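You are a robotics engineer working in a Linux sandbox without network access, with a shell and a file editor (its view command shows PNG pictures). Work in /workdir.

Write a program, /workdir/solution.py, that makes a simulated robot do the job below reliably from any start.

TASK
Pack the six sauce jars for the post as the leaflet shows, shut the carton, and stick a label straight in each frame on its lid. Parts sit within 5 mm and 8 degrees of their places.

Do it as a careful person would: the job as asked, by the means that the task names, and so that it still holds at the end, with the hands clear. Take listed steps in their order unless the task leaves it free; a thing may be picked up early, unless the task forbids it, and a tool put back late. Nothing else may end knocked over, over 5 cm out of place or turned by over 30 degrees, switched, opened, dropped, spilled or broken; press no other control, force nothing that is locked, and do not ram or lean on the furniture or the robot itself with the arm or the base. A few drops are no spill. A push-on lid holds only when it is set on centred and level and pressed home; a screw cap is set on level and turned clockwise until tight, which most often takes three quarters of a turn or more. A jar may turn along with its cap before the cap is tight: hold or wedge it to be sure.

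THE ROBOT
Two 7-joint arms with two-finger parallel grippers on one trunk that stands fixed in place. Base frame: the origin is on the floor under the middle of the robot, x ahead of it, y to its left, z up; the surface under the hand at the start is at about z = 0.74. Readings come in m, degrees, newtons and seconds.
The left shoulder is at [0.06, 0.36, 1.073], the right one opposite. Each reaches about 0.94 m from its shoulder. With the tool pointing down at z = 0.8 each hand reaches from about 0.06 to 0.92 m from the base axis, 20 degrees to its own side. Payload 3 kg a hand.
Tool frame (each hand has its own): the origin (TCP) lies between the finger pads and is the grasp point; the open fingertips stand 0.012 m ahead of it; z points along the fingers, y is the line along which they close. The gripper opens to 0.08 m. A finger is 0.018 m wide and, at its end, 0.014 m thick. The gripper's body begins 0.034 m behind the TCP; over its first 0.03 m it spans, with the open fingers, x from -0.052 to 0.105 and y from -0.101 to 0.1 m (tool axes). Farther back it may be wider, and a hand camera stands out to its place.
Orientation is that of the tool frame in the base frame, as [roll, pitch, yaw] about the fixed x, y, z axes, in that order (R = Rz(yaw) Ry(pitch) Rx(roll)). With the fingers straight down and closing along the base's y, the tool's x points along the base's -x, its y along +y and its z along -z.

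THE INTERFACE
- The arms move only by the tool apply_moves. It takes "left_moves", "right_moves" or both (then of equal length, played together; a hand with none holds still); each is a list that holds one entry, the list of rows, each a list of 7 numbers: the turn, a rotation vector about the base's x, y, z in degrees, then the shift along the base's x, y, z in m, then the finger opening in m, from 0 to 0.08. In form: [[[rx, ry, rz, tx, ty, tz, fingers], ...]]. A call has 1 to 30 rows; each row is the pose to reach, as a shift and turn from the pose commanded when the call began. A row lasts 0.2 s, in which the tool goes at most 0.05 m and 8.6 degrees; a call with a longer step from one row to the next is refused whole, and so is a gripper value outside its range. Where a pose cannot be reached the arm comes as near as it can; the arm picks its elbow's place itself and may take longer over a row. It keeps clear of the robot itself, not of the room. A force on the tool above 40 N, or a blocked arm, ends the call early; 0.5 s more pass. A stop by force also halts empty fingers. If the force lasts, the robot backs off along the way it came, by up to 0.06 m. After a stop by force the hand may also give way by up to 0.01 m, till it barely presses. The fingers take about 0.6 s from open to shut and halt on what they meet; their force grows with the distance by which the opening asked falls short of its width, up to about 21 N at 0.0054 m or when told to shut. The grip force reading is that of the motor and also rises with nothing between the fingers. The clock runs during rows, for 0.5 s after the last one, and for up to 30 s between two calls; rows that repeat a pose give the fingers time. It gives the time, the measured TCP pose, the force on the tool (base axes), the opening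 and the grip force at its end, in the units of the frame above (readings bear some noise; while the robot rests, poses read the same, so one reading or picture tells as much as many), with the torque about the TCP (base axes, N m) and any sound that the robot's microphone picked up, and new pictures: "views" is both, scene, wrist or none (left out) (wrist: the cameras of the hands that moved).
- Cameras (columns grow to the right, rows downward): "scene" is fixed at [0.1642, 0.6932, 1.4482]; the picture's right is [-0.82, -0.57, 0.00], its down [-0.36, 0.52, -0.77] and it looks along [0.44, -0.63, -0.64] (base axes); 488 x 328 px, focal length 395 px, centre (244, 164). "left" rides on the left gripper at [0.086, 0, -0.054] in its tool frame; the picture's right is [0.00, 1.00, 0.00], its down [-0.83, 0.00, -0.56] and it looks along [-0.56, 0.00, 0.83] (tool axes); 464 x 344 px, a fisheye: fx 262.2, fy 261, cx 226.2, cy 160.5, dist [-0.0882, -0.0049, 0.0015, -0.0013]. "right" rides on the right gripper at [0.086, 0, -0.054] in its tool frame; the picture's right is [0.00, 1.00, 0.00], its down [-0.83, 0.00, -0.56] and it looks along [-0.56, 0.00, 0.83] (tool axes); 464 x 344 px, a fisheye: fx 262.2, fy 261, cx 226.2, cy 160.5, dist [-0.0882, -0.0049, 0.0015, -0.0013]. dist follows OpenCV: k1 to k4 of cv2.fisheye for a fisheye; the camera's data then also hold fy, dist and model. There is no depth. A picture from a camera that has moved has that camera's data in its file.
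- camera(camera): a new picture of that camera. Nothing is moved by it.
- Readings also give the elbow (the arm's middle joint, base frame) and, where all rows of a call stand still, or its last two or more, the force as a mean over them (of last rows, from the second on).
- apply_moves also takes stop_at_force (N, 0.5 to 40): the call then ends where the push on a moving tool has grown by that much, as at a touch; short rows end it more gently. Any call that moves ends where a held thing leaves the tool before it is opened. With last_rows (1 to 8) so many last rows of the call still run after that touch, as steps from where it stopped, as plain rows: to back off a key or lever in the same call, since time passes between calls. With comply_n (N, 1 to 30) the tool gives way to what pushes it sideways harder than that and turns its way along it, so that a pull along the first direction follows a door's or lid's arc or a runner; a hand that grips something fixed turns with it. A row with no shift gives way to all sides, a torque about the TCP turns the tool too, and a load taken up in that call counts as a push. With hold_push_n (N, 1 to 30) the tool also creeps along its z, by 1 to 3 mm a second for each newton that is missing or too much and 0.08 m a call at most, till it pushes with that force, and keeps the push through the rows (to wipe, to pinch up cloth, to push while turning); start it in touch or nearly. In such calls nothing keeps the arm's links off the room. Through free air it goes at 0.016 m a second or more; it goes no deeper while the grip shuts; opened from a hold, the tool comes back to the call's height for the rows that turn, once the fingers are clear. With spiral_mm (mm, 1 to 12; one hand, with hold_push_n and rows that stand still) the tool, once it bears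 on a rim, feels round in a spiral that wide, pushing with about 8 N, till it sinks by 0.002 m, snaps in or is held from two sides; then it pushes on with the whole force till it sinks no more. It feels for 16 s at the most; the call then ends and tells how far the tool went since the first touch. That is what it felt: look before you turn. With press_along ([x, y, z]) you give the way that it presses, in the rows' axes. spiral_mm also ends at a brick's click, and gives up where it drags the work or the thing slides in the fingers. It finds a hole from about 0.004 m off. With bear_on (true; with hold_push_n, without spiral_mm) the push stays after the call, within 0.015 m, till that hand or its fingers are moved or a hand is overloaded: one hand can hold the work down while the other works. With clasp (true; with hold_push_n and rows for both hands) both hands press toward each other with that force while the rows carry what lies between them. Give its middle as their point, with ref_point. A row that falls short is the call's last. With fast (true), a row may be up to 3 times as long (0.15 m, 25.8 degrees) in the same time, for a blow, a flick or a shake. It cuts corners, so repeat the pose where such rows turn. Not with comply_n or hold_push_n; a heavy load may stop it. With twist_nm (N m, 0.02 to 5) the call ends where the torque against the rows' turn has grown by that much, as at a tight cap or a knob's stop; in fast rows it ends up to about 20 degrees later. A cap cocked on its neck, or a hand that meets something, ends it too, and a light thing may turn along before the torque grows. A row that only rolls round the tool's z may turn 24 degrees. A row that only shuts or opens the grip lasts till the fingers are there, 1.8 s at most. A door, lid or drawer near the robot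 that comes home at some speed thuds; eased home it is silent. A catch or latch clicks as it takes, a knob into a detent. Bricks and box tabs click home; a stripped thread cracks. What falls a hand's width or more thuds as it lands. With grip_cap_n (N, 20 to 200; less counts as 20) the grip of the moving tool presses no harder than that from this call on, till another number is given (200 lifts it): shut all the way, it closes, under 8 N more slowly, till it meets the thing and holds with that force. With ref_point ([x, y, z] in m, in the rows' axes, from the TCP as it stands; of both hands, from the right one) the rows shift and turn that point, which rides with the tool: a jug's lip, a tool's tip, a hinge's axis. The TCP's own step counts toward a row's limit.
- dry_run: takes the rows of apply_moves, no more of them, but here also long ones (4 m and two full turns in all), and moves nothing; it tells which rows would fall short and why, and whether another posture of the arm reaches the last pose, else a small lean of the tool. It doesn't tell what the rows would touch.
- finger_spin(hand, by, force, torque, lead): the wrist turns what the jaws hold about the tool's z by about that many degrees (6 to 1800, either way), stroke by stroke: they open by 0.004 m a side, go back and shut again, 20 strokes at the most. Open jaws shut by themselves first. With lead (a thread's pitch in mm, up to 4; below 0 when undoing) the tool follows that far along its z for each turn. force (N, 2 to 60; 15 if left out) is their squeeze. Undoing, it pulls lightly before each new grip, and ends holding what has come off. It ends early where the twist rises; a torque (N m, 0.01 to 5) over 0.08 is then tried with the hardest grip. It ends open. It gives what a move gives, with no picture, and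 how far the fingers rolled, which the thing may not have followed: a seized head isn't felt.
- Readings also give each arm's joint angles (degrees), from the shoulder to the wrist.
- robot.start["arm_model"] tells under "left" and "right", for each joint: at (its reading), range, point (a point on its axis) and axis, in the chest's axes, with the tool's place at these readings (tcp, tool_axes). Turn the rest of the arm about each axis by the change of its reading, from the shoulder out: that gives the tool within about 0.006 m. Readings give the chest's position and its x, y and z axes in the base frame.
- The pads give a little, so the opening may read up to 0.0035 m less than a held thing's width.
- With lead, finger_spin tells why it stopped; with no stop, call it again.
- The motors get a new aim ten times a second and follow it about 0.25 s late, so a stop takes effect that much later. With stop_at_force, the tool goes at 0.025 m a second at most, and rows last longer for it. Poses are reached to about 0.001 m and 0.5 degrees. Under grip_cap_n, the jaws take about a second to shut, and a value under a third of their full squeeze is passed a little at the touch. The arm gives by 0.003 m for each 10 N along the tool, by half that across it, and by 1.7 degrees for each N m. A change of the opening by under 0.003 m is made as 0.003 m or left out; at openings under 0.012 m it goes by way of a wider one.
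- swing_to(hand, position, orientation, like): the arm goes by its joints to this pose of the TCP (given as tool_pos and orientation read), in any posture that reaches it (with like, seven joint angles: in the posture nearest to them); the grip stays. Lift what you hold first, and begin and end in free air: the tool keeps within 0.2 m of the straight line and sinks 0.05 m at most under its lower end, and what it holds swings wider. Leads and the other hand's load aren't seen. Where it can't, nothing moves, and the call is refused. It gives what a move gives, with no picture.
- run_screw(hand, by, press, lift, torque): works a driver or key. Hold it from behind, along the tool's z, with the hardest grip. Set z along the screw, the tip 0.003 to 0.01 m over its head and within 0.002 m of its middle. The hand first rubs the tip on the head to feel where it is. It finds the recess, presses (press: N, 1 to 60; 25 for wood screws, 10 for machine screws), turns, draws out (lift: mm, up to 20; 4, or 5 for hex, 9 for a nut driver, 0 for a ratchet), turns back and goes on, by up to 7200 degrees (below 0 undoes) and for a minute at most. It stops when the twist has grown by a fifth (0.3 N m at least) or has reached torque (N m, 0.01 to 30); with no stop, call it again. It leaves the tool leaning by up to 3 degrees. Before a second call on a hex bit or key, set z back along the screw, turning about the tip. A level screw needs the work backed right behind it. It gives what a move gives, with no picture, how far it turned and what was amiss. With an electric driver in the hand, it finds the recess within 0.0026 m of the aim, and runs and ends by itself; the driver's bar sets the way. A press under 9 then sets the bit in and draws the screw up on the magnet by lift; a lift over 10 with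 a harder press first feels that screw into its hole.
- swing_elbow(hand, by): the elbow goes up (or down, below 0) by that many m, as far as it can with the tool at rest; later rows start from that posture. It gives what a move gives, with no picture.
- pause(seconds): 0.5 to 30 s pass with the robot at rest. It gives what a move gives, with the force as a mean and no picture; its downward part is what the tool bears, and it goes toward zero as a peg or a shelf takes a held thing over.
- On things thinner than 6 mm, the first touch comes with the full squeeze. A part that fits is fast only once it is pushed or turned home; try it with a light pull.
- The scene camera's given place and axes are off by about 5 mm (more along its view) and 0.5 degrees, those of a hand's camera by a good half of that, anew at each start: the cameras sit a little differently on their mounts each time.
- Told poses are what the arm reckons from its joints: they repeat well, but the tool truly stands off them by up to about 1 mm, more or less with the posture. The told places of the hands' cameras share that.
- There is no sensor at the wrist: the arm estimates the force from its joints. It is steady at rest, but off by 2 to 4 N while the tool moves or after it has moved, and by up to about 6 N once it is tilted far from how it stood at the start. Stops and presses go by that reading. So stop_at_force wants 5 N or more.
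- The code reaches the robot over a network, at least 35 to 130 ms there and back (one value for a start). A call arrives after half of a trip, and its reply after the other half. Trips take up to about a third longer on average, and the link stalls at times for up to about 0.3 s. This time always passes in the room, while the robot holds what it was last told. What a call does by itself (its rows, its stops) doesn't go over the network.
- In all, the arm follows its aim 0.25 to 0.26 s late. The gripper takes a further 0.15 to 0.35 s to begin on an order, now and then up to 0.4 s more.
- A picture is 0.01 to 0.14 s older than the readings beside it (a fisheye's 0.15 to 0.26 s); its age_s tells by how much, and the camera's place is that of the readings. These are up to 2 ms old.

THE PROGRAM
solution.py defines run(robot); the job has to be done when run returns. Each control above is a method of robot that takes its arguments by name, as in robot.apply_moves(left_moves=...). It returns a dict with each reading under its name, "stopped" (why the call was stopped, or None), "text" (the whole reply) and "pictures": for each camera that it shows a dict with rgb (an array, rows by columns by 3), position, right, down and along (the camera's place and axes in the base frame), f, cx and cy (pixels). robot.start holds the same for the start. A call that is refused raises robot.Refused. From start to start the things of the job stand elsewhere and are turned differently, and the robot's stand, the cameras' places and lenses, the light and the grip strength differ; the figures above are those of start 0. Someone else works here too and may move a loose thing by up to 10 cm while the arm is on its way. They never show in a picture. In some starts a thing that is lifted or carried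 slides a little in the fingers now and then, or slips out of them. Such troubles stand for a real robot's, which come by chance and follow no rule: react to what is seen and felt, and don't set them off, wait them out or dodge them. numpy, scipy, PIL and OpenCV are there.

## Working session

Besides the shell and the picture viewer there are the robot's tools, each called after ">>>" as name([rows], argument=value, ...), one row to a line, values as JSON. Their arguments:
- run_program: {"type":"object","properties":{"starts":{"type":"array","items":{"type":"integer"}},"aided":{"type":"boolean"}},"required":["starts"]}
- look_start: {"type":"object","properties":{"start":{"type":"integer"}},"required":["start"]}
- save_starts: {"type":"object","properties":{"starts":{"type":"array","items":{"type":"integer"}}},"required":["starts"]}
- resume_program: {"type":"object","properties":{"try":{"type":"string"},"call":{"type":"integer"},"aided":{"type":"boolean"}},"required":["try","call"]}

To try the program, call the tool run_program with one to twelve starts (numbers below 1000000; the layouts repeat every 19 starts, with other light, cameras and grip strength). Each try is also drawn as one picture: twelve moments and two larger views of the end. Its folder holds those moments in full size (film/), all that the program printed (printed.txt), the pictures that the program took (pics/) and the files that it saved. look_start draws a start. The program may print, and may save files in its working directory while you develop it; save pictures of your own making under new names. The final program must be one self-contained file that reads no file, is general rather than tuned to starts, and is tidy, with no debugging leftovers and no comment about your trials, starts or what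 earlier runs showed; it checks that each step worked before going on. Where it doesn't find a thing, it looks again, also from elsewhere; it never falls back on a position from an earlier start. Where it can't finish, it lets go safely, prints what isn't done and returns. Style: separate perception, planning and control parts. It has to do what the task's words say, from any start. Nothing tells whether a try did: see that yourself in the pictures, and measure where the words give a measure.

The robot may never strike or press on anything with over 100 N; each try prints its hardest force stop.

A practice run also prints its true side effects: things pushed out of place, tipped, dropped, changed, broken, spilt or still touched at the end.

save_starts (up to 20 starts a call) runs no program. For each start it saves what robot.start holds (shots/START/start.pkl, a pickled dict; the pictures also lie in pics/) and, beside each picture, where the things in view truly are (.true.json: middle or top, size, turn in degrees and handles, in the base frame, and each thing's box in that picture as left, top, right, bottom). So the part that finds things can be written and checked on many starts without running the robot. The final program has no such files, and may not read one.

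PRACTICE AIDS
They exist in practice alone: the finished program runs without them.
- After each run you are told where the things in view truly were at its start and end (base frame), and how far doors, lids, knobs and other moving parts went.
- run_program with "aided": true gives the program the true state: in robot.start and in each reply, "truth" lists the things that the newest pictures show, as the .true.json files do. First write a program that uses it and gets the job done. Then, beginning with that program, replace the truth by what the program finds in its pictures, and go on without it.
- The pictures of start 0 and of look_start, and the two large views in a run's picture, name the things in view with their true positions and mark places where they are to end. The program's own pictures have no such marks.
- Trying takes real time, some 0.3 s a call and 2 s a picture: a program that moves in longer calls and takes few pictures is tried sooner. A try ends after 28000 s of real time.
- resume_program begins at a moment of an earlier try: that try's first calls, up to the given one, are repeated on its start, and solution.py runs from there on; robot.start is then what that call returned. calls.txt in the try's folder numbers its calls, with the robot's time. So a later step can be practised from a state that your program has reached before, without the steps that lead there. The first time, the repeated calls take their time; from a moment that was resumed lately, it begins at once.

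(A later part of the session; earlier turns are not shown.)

>>> run_program(starts=[209,210,212,214,215,216,217,219,220,222,224,226])

```text
start 209: the program ran to its end; ended at 1010 s after 460 calls; force stops 0; side effects: none; picture: runs/050_start209/film.png
truly, at the start (base frame, m): jar carton middle [0.654, -0.001, 0.763], turned -90.0 degrees; foam pad middle [0.455, 0.018, 0.745], turned -100.0 degrees; long divider middle [0.535, 0.299, 0.764], turned -101.0 degrees; short divider middle [0.493, 0.307, 0.764], turned -101.0 degrees; short divider middle [0.452, 0.315, 0.764], turned -101.0 degrees; net sleeve middle [0.396, -0.159, 0.764], turned 85.0 degrees; sauce jar middle [0.586, -0.164, 0.775], turned -130.0 degrees; net sleeve middle [0.418, -0.246, 0.764], turned 107.0 degrees; sauce jar middle [0.59, -0.252, 0.775], turned -111.0 degrees; net sleeve middle [0.418, -0.33, 0.764], turned 124.0 degrees; sauce jar middle [0.586, -0.343, 0.775], turned -97.0 degrees; net sleeve middle [0.497, -0.129, 0.764], turned 118.0 degrees; sauce jar middle [0.698, -0.167, 0.775], turned -67.0 degrees; net sleeve middle [0.501, -0.212, 0.764], turned 170.0 degrees; sauce jar middle [0.708, -0.243, 0.775], turned -36.0 degrees; net sleeve middle [0.516, -0.337, 0.764], turned -172.0 degrees
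truly, at the end (base frame, m): jar carton middle [0.66, -0.005, 0.763], turned -89.0 degrees; carton lid middle [0.661, -0.006, 0.815], turned -89.0 degrees; address label middle [0.662, 0.05, 0.831], turned -89.0 degrees; fragile label middle [0.663, -0.06, 0.831], turned -88.0 degrees; blue label roll middle [0.493, 0.493, 0.76], turned -10.0 degrees; spool middle [0.493, 0.583, 0.78], turned -90.0 degrees; clip disc middle [0.416, 0.615, 0.748], turned 90.0 degrees; red label roll middle [0.583, 0.493, 0.76], turned -90.0 degrees; spool middle [0.583, 0.583, 0.78], turned -90.0 degrees; spool block middle [0.583, 0.583, 0.747], turned -90.0 degrees; divider stand middle [0.493, 0.307, 0.749], turned -101.0 degrees; yellow label roll middle [0.673, 0.493, 0.76], turned -50.0 degrees
Step: finding the things.
Step: the foam pad.
Step: the long divider.
Step: the short dividers.
Step: the net sleeves.
Step: the jars.
Step: the lid.
Step: the address label.
Step: the fragile label.
The parcel is packed, shut and labelled.

start 210: the program ran to its end; ended at 1213 s after 591 calls; force stops 0; side effects: none; picture: runs/050_start210/film.png
truly, at the start (base frame, m): jar carton middle [0.665, -0.011, 0.763], turned -1.0 degrees; foam pad middle [0.472, -0.018, 0.745], turned 100.0 degrees; long divider middle [0.555, 0.205, 0.764], turned -87.0 degrees; short divider middle [0.513, 0.202, 0.764], turned -87.0 degrees; short divider middle [0.471, 0.2, 0.764], turned -87.0 degrees; net sleeve middle [0.477, -0.163, 0.764], turned 79.0 degrees; sauce jar middle [0.648, -0.286, 0.775], turned -92.0 degrees; net sleeve middle [0.446, -0.24, 0.764], turned -178.0 degrees; sauce jar middle [0.752, -0.244, 0.775], turned 94.0 degrees; net sleeve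 middle [0.464, -0.327, 0.764], turned 130.0 degrees; sauce jar middle [0.657, -0.366, 0.775], turned -43.0 degrees; net sleeve middle [0.737, -0.135, 0.764], turned 167.0 degrees; sauce jar middle [0.651, -0.212, 0.775], turned 140.0 degrees; net sleeve middle [0.568, -0.251, 0.764], turned 180.0 degrees; sauce jar middle [0.867, -0.311, 0.775], turned 71.0 degrees; net sleeve middle [0.548, -0.339, 0.764], turned 172.0 degrees
truly, at the end (base frame, m): jar carton middle [0.662, -0.013, 0.763], turned -1.0 degrees; carton lid middle [0.662, -0.013, 0.815], turned -1.0 degrees; address label middle [0.717, -0.015, 0.831], turned 179.0 degrees; fragile label middle [0.606, -0.013, 0.831], turned 178.0 degrees; blue label roll middle [0.543, 0.493, 0.76], turned -10.0 degrees; spool middle [0.543, 0.583, 0.78], turned -90.0 degrees; clip disc middle [0.466, 0.615, 0.748], turned 90.0 degrees; red label roll middle [0.633, 0.493, 0.76], turned -90.0 degrees; spool middle [0.633, 0.583, 0.78], turned -90.0 degrees; spool block middle [0.633, 0.583, 0.747], turned -90.0 degrees; yellow label roll middle [0.723, 0.493, 0.76], turned -50.0 degrees; spool middle [0.723, 0.583, 0.78], turned -90.0 degrees; divider stand middle [0.513, 0.202, 0.749], turned -87.0 degrees; locking bar middle [0.555, 0.805, 0.746], turned -89.0 degrees
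Step: finding the things.
Step: the foam pad.
Step: the long divider.
Step: the short dividers.
Setback: a pose was out of reach.
Setback: a pose was out of reach.
Setback: a pose was out of reach.
Setback: a pose was out of reach.
Setback: a pose was out of reach.
Setback: a pose was out of reach.
Setback: a pose was out of reach.
Setback: a pose was out of reach.
Setback: a pose was out of reach.
Setback: a pose was out of reach.
Setback: a pose was out of reach.
Step: the net sleeves.
Setback: the net sleeve cannot be lined up with its place.
Setback: the net sleeve cannot be seen over its place.
Step: the jars.
Setback: the sauce jar slipped out of the fingers.
Step: the lid.
Step: the address label.
Step: the fragile label.
The parcel is packed, shut and labelled.

start 212: the program ran to its end; ended at 1010 s after 465 calls; force stops 0; side effects: none; picture: runs/050_start212/film.png
truly, at the start (base frame, m): jar carton middle [0.658, 0.06, 0.763], turned -95.0 degrees; foam pad middle [0.448, 0.055, 0.745], turned -98.0 degrees; long divider middle [0.493, 0.264, 0.764], turned -127.0 degrees; short divider middle [0.459, 0.289, 0.764], turned -127.0 degrees; short divider middle [0.425, 0.315, 0.764], turned -127.0 degrees; net sleeve middle [0.399, -0.101, 0.764], turned -93.0 degrees; sauce jar middle [0.585, -0.103, 0.775], turned -146.0 degrees; net sleeve middle [0.391, -0.182, 0.764], turned -40.0 degrees; sauce jar middle [0.578, -0.184, 0.775], turned -96.0 degrees; net sleeve middle [0.413, -0.274, 0.764], turned 128.0 degrees; sauce jar middle [0.735, -0.276, 0.775], turned -97.0 degrees; net sleeve middle [0.498, -0.092, 0.764], turned -125.0 degrees; sauce jar middle [0.713, -0.109, 0.775], turned -55.0 degrees; net sleeve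 middle [0.495, -0.181, 0.764], turned 144.0 degrees; sauce jar middle [0.73, -0.206, 0.775], turned -30.0 degrees; net sleeve middle [0.547, -0.306, 0.764], turned 3.0 degrees
truly, at the end (base frame, m): jar carton middle [0.661, 0.056, 0.763], turned -93.0 degrees; carton lid middle [0.662, 0.056, 0.815], turned -93.0 degrees; address label middle [0.666, 0.111, 0.831], turned -93.0 degrees; fragile label middle [0.661, 0.001, 0.831], turned -93.0 degrees; spool middle [0.583, 0.633, 0.78], turned -90.0 degrees; spool block middle [0.583, 0.633, 0.747], turned -90.0 degrees; divider stand middle [0.459, 0.289, 0.749], turned -127.0 degrees; yellow label roll middle [0.673, 0.543, 0.76], turned -50.0 degrees; spool middle [0.673, 0.633, 0.78], turned -90.0 degrees
Step: finding the things.
Step: the foam pad.
Step: the long divider.
Step: the short dividers.
Step: the net sleeves.
Step: the jars.
Step: the lid.
Step: the address label.
Step: the fragile label.
The parcel is packed, shut and labelled.

start 214: the program ran to its end; ended at 1087 s after 484 calls; force stops 0; side effects: none; picture: runs/050_start214/film.png
truly, at the start (base frame, m): jar carton middle [0.56, 0.106, 0.763], turned -89.0 degrees; foam pad middle [0.403, 0.077, 0.745], turned -95.0 degrees; long divider middle [0.385, 0.38, 0.764], turned -90.0 degrees; short divider middle [0.343, 0.38, 0.764], turned -90.0 degrees; short divider middle [0.301, 0.38, 0.764], turned -90.0 degrees; net sleeve middle [0.29, -0.066, 0.764], turned 90.0 degrees; sauce jar middle [0.538, -0.063, 0.775], turned -95.0 degrees; net sleeve middle [0.315, -0.142, 0.764], turned 88.0 degrees; sauce jar middle [0.496, -0.188, 0.775], turned -88.0 degrees; net sleeve middle [0.259, -0.228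, 0.764], turned -28.0 degrees; sauce jar middle [0.486, -0.266, 0.775], turned -64.0 degrees; net sleeve middle [0.407, -0.224, 0.764], turned -82.0 degrees; sauce jar middle [0.618, -0.051, 0.775], turned -83.0 degrees; net sleeve middle [0.405, -0.124, 0.764], turned 136.0 degrees; sauce jar middle [0.59, -0.17, 0.775], turned 97.0 degrees; net sleeve middle [0.672, -0.235, 0.764], turned 52.0 degrees
truly, at the end (base frame, m): jar carton middle [0.561, 0.104, 0.763], turned -88.0 degrees; carton lid middle [0.563, 0.104, 0.815], turned -88.0 degrees; address label middle [0.561, 0.159, 0.831], turned -88.0 degrees; fragile label middle [0.565, 0.049, 0.831], turned -88.0 degrees; blue label roll middle [0.393, 0.593, 0.76], turned -10.0 degrees; divider stand middle [0.343, 0.38, 0.749], turned -90.0 degrees; spool middle [0.393, 0.683, 0.78], turned -90.0 degrees; spool block middle [0.483, 0.683, 0.747], turned -90.0 degrees; clip disc middle [0.316, 0.715, 0.748], turned 90.0 degrees; label feeder middle [0.718, 0.449, 0.782], turned -118.0 degrees
Step: finding the things.
Step: the foam pad.
Step: the long divider.
Step: the short dividers.
Setback: a pose was out of reach.
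Step: the net sleeves.
Setback: the net sleeve is no longer under the hand.
Step: the jars.
Step: the lid.
Step: the address label.
Step: the fragile label.
The parcel is packed, shut and labelled.

start 215: the program ran to its end; ended at 973 s after 462 calls; force stops 0; side effects: none; picture: runs/050_start215/film.png
truly, at the start (base frame, m): jar carton middle [0.615, -0.028, 0.763], turned -111.0 degrees; foam pad middle [0.381, -0.056, 0.745], turned -93.0 degrees; long divider middle [0.454, 0.157, 0.764], turned -82.0 degrees; short divider middle [0.413, 0.152, 0.764], turned -82.0 degrees; short divider middle [0.371, 0.146, 0.764], turned -82.0 degrees; net sleeve middle [0.351, -0.228, 0.764], turned 134.0 degrees; sauce jar middle [0.68, -0.2, 0.775], turned -16.0 degrees; net sleeve middle [0.455, -0.38, 0.764], turned -11.0 degrees; sauce jar middle [0.532, -0.291, 0.775], turned 8.0 degrees; net sleeve middle [0.363, -0.351, 0.764], turned 119.0 degrees; sauce jar middle [0.553, -0.394, 0.775], turned 145.0 degrees; net sleeve middle [0.465, -0.202, 0.764], turned 6.0 degrees; sauce jar middle [0.751, -0.383, 0.775], turned 59.0 degrees; net sleeve middle [0.452, -0.296, 0.764], turned 158.0 degrees; sauce jar middle [0.673, -0.27, 0.775], turned -75.0 degrees; net sleeve middle [0.575, -0.202, 0.764], turned 93.0 degrees
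truly, at the end (base frame, m): jar carton middle [0.617, -0.032, 0.763], turned -110.0 degrees; carton lid middle [0.618, -0.033, 0.815], turned 70.0 degrees; address label middle [0.637, 0.018, 0.831], turned -111.0 degrees; fragile label middle [0.6, -0.083, 0.831], turned -110.0 degrees; blue label roll middle [0.443, 0.443, 0.76], turned -10.0 degrees; spool middle [0.533, 0.533, 0.78], turned -90.0 degrees; red label roll middle [0.533, 0.443, 0.76], turned -90.0 degrees; spool block middle [0.533, 0.533, 0.747], turned -90.0 degrees; spool middle [0.623, 0.533, 0.78], turned -90.0 degrees; yellow label roll middle [0.623, 0.443, 0.76], turned -50.0 degrees; dispenser base middle [0.583, 0.755, 0.763], turned -90.0 degrees
Step: finding the things.
Step: the foam pad.
Step: the long divider.
Step: the short dividers.
Step: the net sleeves.
Step: the jars.
Step: the lid.
Step: the address label.
Step: the fragile label.
The parcel is packed, shut and labelled.

start 216: the program ran to its end; ended at 1133 s after 499 calls; force stops 0; side effects: none; picture: runs/050_start216/film.png
truly, at the start (base frame, m): jar carton middle [0.564, 0.152, 0.763], turned -84.0 degrees; foam pad middle [0.314, 0.192, 0.745], turned -92.0 degrees; long divider middle [0.411, 0.351, 0.764], turned -97.0 degrees; short divider middle [0.369, 0.357, 0.764], turned -97.0 degrees; short divider middle [0.328, 0.362, 0.764], turned -97.0 degrees; net sleeve middle [0.314, 0.042, 0.764], turned -61.0 degrees; sauce jar middle [0.506, -0.004, 0.775], turned -159.0 degrees; net sleeve middle [0.323, -0.081, 0.764], turned 141.0 degrees; sauce jar middle [0.522, -0.127, 0.775], turned 150.0 degrees; net sleeve middle [0.31, -0.232, 0.764], turned 132.0 degrees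; sauce jar middle [0.475, -0.206, 0.775], turned -93.0 degrees; net sleeve middle [0.422, 0.022, 0.764], turned 127.0 degrees; sauce jar middle [0.586, -0.013, 0.775], turned -83.0 degrees; net sleeve middle [0.412, -0.095, 0.764], turned -30.0 degrees; sauce jar middle [0.604, -0.114, 0.775], turned -103.0 degrees; net sleeve middle [0.398, -0.188, 0.764], turned 167.0 degrees
truly, at the end (base frame, m): jar carton middle [0.565, 0.15, 0.763], turned -82.0 degrees; carton lid middle [0.565, 0.149, 0.815], turned -83.0 degrees; address label middle [0.56, 0.204, 0.831], turned -83.0 degrees; fragile label middle [0.572, 0.095, 0.831], turned -83.0 degrees; blue label roll middle [0.393, 0.643, 0.76], turned -10.0 degrees; divider stand middle [0.37, 0.357, 0.749], turned -97.0 degrees; spool middle [0.393, 0.733, 0.78], turned -90.0 degrees; label feeder middle [0.784, 0.468, 0.782], turned -91.0 degrees
Step: finding the things.
Step: the foam pad.
Step: the long divider.
Step: the short dividers.
Step: the net sleeves.
Step: the jars.
Setback: the sauce jar slipped out of the fingers.
Step: the lid.
Setback: the lid is no longer under the hand.
Setback: the lid is no longer under the hand.
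Step: the address label.
Step: the fragile label.
The parcel is packed, shut and labelled.

start 217: the program ran to its end; ended at 1078 s after 481 calls; force stops 0; side effects: none; picture: runs/050_start217/film.png
truly, at the start (base frame, m): jar carton middle [0.735, 0.11, 0.763], turned -91.0 degrees; foam pad middle [0.565, 0.115, 0.745], turned -94.0 degrees; long divider middle [0.547, 0.371, 0.764], turned -70.0 degrees; short divider middle [0.508, 0.356, 0.764], turned -70.0 degrees; short divider middle [0.468, 0.341, 0.764], turned -70.0 degrees; net sleeve middle [0.52, -0.043, 0.764], turned -4.0 degrees; sauce jar middle [0.923, -0.201, 0.775], turned -33.0 degrees; net sleeve middle [0.462, -0.188, 0.764], turned 94.0 degrees; sauce jar middle [0.682, -0.136, 0.775], turned -108.0 degrees; net sleeve middle [0.43, -0.043, 0.764], turned 170.0 degrees; sauce jar middle [0.638, -0.213, 0.775], turned -154.0 degrees; net sleeve middle [0.625, -0.05, 0.764], turned -118.0 degrees; sauce jar middle [0.718, -0.048, 0.775], turned 82.0 degrees; net sleeve middle [0.551, -0.14, 0.764], turned 143.0 degrees; sauce jar middle [0.802, -0.101, 0.775], turned -134.0 degrees; net sleeve middle [0.543, -0.24, 0.764], turned 173.0 degrees
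truly, at the end (base frame, m): jar carton middle [0.736, 0.107, 0.763], turned -90.0 degrees; carton lid middle [0.737, 0.108, 0.815], turned -90.0 degrees; address label middle [0.737, 0.164, 0.831], turned -90.0 degrees; fragile label middle [0.736, 0.053, 0.831], turned -91.0 degrees; blue label roll middle [0.543, 0.593, 0.76], turned -10.0 degrees; divider stand middle [0.506, 0.356, 0.749], turned -70.0 degrees; spool middle [0.543, 0.683, 0.78], turned -90.0 degrees; clip disc middle [0.466, 0.715, 0.748], turned 90.0 degrees; red label roll middle [0.633, 0.593, 0.76], turned -90.0 degrees; spool middle [0.633, 0.683, 0.78], turned -90.0 degrees; spool block middle [0.633, 0.683, 0.747], turned -90.0 degrees; yellow label roll middle [0.723, 0.593, 0.76], turned -50.0 degrees; spool middle [0.723, 0.683, 0.78], turned -90.0 degrees
Step: finding the things.
Step: the foam pad.
Step: the long divider.
Step: the short dividers.
Step: the net sleeves.
Step: the jars.
Step: the lid.
Step: the address label.
Step: the fragile label.
The parcel is packed, shut and labelled.

start 219: the program ran to its end; ended at 1044 s after 468 calls; force stops 0; side effects: none; picture: runs/050_start219/film.png
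truly, at the start (base frame, m): jar carton middle [0.607, 0.062, 0.763], turned -91.0 degrees; foam pad middle [0.416, 0.097, 0.745], turned -106.0 degrees; long divider middle [0.476, 0.314, 0.764], turned -81.0 degrees; short divider middle [0.434, 0.307, 0.764], turned -81.0 degrees; short divider middle [0.393, 0.301, 0.764], turned -81.0 degrees; net sleeve middle [0.357, -0.067, 0.764], turned 93.0 degrees; sauce jar middle [0.536, -0.104, 0.775], turned -159.0 degrees; net sleeve middle [0.35, -0.185, 0.764], turned 109.0 degrees; sauce jar middle [0.529, -0.249, 0.775], turned 90.0 degrees; net sleeve middle [0.364, -0.272, 0.764], turned 111.0 degrees; sauce jar middle [0.523, -0.311, 0.775], turned -89.0 degrees; net sleeve middle [0.441, -0.064, 0.764], turned 152.0 degrees; sauce jar middle [0.618, -0.166, 0.775], turned 13.0 degrees; net sleeve middle [0.442, -0.169, 0.764], turned 135.0 degrees; sauce jar middle [0.69, -0.256, 0.775], turned -3.0 degrees; net sleeve middle [0.442, -0.257, 0.764], turned -175.0 degrees
truly, at the end (base frame, m): jar carton middle [0.611, 0.059, 0.763], turned -89.0 degrees; carton lid middle [0.612, 0.06, 0.815], turned -89.0 degrees; address label middle [0.613, 0.115, 0.831], turned -90.0 degrees; fragile label middle [0.614, 0.006, 0.831], turned -90.0 degrees; blue label roll middle [0.443, 0.543, 0.76], turned -10.0 degrees; spool middle [0.443, 0.633, 0.78], turned -90.0 degrees; red label roll middle [0.533, 0.543, 0.76], turned -90.0 degrees; clip disc middle [0.366, 0.665, 0.748], turned 90.0 degrees; spool block middle [0.533, 0.633, 0.747], turned -90.0 degrees; yellow label roll middle [0.623, 0.543, 0.76], turned -50.0 degrees; divider stand middle [0.435, 0.308, 0.749], turned -81.0 degrees; spool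 middle [0.623, 0.633, 0.78], turned -90.0 degrees
Step: finding the things.
Step: the foam pad.
Step: the long divider.
Step: the short dividers.
Step: the net sleeves.
Step: the jars.
Step: the lid.
Step: the address label.
Step: the fragile label.
The parcel is packed, shut and labelled.

start 220: the program ran to its end; ended at 1005 s after 470 calls; force stops 0; side effects: none; picture: runs/050_start220/film.png
truly, at the start (base frame, m): jar carton middle [0.677, -0.034, 0.763], turned -96.0 degrees; foam pad middle [0.497, -0.06, 0.745], turned 93.0 degrees; long divider middle [0.553, 0.176, 0.764], turned -77.0 degrees; short divider middle [0.512, 0.167, 0.764], turned -77.0 degrees; short divider middle [0.471, 0.158, 0.764], turned -77.0 degrees; net sleeve middle [0.462, -0.2, 0.764], turned 94.0 degrees; sauce jar middle [0.649, -0.205, 0.775], turned -140.0 degrees; net sleeve middle [0.453, -0.283, 0.764], turned -115.0 degrees; sauce jar middle [0.648, -0.293, 0.775], turned -117.0 degrees; net sleeve middle [0.494, -0.38, 0.764], turned 115.0 degrees; sauce jar middle [0.662, -0.371, 0.775], turned 95.0 degrees; net sleeve middle [0.548, -0.208, 0.764], turned 133.0 degrees; sauce jar middle [0.746, -0.196, 0.775], turned -75.0 degrees; net sleeve middle [0.552, -0.296, 0.764], turned 158.0 degrees; sauce jar middle [0.746, -0.282, 0.775], turned -54.0 degrees; net sleeve middle [0.584, -0.38, 0.764], turned 160.0 degrees
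truly, at the end (base frame, m): jar carton middle [0.678, -0.038, 0.763], turned -95.0 degrees; carton lid middle [0.678, -0.039, 0.815], turned -94.0 degrees; address label middle [0.682, 0.017, 0.831], turned -94.0 degrees; fragile label middle [0.674, -0.093, 0.831], turned -94.0 degrees; spool middle [0.543, 0.533, 0.78], turned -90.0 degrees; blue label roll middle [0.543, 0.443, 0.76], turned -10.0 degrees; spool middle [0.633, 0.533, 0.78], turned -90.0 degrees; red label roll middle [0.633, 0.443, 0.76], turned -90.0 degrees; spool block middle [0.633, 0.533, 0.747], turned -90.0 degrees; spool middle [0.723, 0.533, 0.78], turned -90.0 degrees; yellow label roll middle [0.723, 0.443, 0.76], turned -50.0 degrees
Step: finding the things.
Step: the foam pad.
Step: the long divider.
Step: the short dividers.
Step: the net sleeves.
Setback: the net sleeve is no longer under the hand.
Step: the jars.
Step: the lid.
Step: the address label.
Step: the fragile label.
The parcel is packed, shut and labelled.

start 222: the program ran to its end; ended at 1065 s after 476 calls; force stops 2, the hardest at 40 N; side effects: none; picture: runs/050_start222/film.png
truly, at the start (base frame, m): jar carton middle [0.626, 0.053, 0.763], turned -95.0 degrees; foam pad middle [0.428, 0.075, 0.745], turned -100.0 degrees; long divider middle [0.44, 0.285, 0.764], turned -100.0 degrees; short divider middle [0.399, 0.292, 0.764], turned -100.0 degrees; short divider middle [0.357, 0.299, 0.764], turned -100.0 degrees; net sleeve middle [0.375, -0.087, 0.764], turned 94.0 degrees; sauce jar middle [0.548, -0.115, 0.775], turned -140.0 degrees; net sleeve middle [0.36, -0.169, 0.764], turned -153.0 degrees; sauce jar middle [0.547, -0.196, 0.775], turned -117.0 degrees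; net sleeve middle [0.368, -0.28, 0.764], turned 124.0 degrees; sauce jar middle [0.585, -0.269, 0.775], turned 169.0 degrees; net sleeve middle [0.465, -0.11, 0.764], turned -8.0 degrees; sauce jar middle [0.661, -0.098, 0.775], turned -65.0 degrees; net sleeve middle [0.454, -0.197, 0.764], turned 155.0 degrees; sauce jar middle [0.695, -0.218, 0.775], turned -77.0 degrees; net sleeve middle [0.713, -0.292, 0.764], turned 6.0 degrees
truly, at the end (base frame, m): jar carton middle [0.629, 0.051, 0.763], turned -94.0 degrees; carton lid middle [0.629, 0.05, 0.815], turned 86.0 degrees; address label middle [0.634, 0.106, 0.831], turned -94.0 degrees; fragile label middle [0.626, -0.004, 0.831], turned -95.0 degrees; blue label roll middle [0.443, 0.543, 0.76], turned -10.0 degrees; spool middle [0.443, 0.633, 0.78], turned -90.0 degrees; red label roll middle [0.533, 0.543, 0.76], turned -90.0 degrees; spool middle [0.533, 0.633, 0.78], turned -90.0 degrees; clip disc middle [0.366, 0.665, 0.748], turned 90.0 degrees; spool block middle [0.533, 0.633, 0.747], turned -90.0 degrees; yellow label roll middle [0.623, 0.543, 0.76], turned -50.0 degrees; divider stand middle [0.399, 0.292, 0.749], turned -100.0 degrees; spool middle [0.623, 0.633, 0.78], turned -90.0 degrees
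Step: finding the things.
Step: the foam pad.
Step: the long divider.
Step: the short dividers.
Step: the net sleeves.
Setback: the net sleeve is no longer under the hand.
Step: the jars.
Step: the lid.
Step: the address label.
Step: the fragile label.
The parcel is packed, shut and labelled.

start 224: the program ran to its end; ended at 1035 s after 468 calls; force stops 0; side effects: none; picture: runs/050_start224/film.png
truly, at the start (base frame, m): jar carton middle [0.653, 0.1, 0.763], turned -91.0 degrees; foam pad middle [0.423, 0.09, 0.745], turned -96.0 degrees; long divider middle [0.503, 0.292, 0.764], turned -83.0 degrees; short divider middle [0.462, 0.287, 0.764], turned -83.0 degrees; short divider middle [0.42, 0.282, 0.764], turned -83.0 degrees; net sleeve middle [0.408, -0.074, 0.764], turned 174.0 degrees; sauce jar middle [0.653, -0.05, 0.775], turned -96.0 degrees; net sleeve middle [0.497, -0.055, 0.764], turned -36.0 degrees; sauce jar middle [0.668, -0.171, 0.775], turned -175.0 degrees; net sleeve middle [0.418, -0.23, 0.764], turned 124.0 degrees; sauce jar middle [0.596, -0.169, 0.775], turned -107.0 degrees; net sleeve middle [0.582, -0.055, 0.764], turned -174.0 degrees; sauce jar middle [0.721, -0.073, 0.775], turned -160.0 degrees; net sleeve middle [0.506, -0.151, 0.764], turned 158.0 degrees; sauce jar middle [0.819, -0.231, 0.775], turned -11.0 degrees; net sleeve middle [0.502, -0.23, 0.764], turned 175.0 degrees
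truly, at the end (base frame, m): jar carton middle [0.655, 0.096, 0.763], turned -91.0 degrees; carton lid middle [0.657, 0.097, 0.815], turned -91.0 degrees; address label middle [0.658, 0.151, 0.831], turned -91.0 degrees; fragile label middle [0.657, 0.042, 0.831], turned -91.0 degrees; divider stand middle [0.461, 0.286, 0.749], turned -84.0 degrees; spool block middle [0.583, 0.683, 0.747], turned -90.0 degrees; yellow label roll middle [0.673, 0.593, 0.76], turned -50.0 degrees; spool middle [0.673, 0.683, 0.78], turned -90.0 degrees
Step: finding the things.
Step: the foam pad.
Step: the long divider.
Step: the short dividers.
Step: the net sleeves.
Step: the jars.
Step: the lid.
Step: the address label.
Step: the fragile label.
The parcel is packed, shut and labelled.

start 226: the program ran to its end; ended at 991 s after 459 calls; force stops 0; side effects: none; picture: runs/050_start226/film.png
truly, at the start (base frame, m): jar carton middle [0.612, 0.005, 0.763], turned -82.0 degrees; foam pad middle [0.408, 0.027, 0.745], turned 69.0 degrees; long divider middle [0.467, 0.29, 0.764], turned -100.0 degrees; short divider middle [0.425, 0.297, 0.764], turned -100.0 degrees; short divider middle [0.384, 0.304, 0.764], turned -100.0 degrees; net sleeve middle [0.347, -0.162, 0.764], turned -107.0 degrees; sauce jar middle [0.556, -0.162, 0.775], turned -135.0 degrees; net sleeve middle [0.368, -0.246, 0.764], turned 107.0 degrees; sauce jar middle [0.538, -0.251, 0.775], turned -116.0 degrees; net sleeve middle [0.368, -0.33, 0.764], turned 124.0 degrees; sauce jar middle [0.567, -0.326, 0.775], turned 145.0 degrees; net sleeve middle [0.459, -0.132, 0.764], turned 160.0 degrees; sauce jar middle [0.773, -0.327, 0.775], turned -116.0 degrees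; net sleeve middle [0.456, -0.231, 0.764], turned 151.0 degrees; sauce jar middle [0.638, -0.202, 0.775], turned -52.0 degrees; net sleeve middle [0.451, -0.326, 0.764], turned -179.0 degrees
truly, at the end (base frame, m): jar carton middle [0.617, 0.002, 0.763], turned -80.0 degrees; carton lid middle [0.616, 0.002, 0.815], turned -80.0 degrees; address label middle [0.606, 0.055, 0.831], turned -80.0 degrees; fragile label middle [0.626, -0.052, 0.831], turned -80.0 degrees; blue label roll middle [0.443, 0.493, 0.76], turned -10.0 degrees; spool middle [0.443, 0.583, 0.78], turned -90.0 degrees; red label roll middle [0.533, 0.493, 0.76], turned -90.0 degrees; spool middle [0.533, 0.583, 0.78], turned -90.0 degrees; clip disc middle [0.366, 0.615, 0.748], turned 90.0 degrees; spool block middle [0.533, 0.583, 0.747], turned -90.0 degrees; yellow label roll middle [0.623, 0.493, 0.76], turned -50.0 degrees; spool middle [0.623, 0.583, 0.78], turned -90.0 degrees; divider stand middle [0.425, 0.297, 0.749], turned -100.0 degrees; label feeder middle [0.74, 0.346, 0.782], turned -88.0 degrees
Step: finding the things.
Step: the foam pad.
Step: the long divider.
Step: the short dividers.
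Step: the net sleeves.
Step: the jars.
Step: the lid.
Step: the address label.
Step: the fragile label.
The parcel is packed, shut and labelled.
```

```bash
cd /workdir && cp solution.py tmp/final_v2.py && ls runs | grep 050 && ls runs/050_start210 && ls runs/050_start210/pics | wc -l && cat runs/050_start210/printed.txt
```

```text
050_start209
050_start210
050_start212
050_start214
050_start215
050_start216
050_start217
050_start219
050_start220
050_start222
050_start224
050_start226
calls.txt
film
film.png
pics
printed.txt
solution.py
324
Step: finding the things.
Step: the foam pad.
Step: the long divider.
Step: the short dividers.
Setback: a pose was out of reach.
Setback: a pose was out of reach.
Setback: a pose was out of reach.
Setback: a pose was out of reach.
Setback: a pose was out of reach.
Setback: a pose was out of reach.
Setback: a pose was out of reach.
Setback: a pose was out of reach.
Setback: a pose was out of reach.
Setback: a pose was out of reach.
Setback: a pose was out of reach.
Step: the net sleeves.
Setback: the net sleeve cannot be lined up with its place.
Setback: the net sleeve cannot be seen over its place.
Step: the jars.
Setback: the sauce jar slipped out of the fingers.
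Step: the lid.
Step: the address label.
Step: the fragile label.
The parcel is packed, shut and labelled.
```

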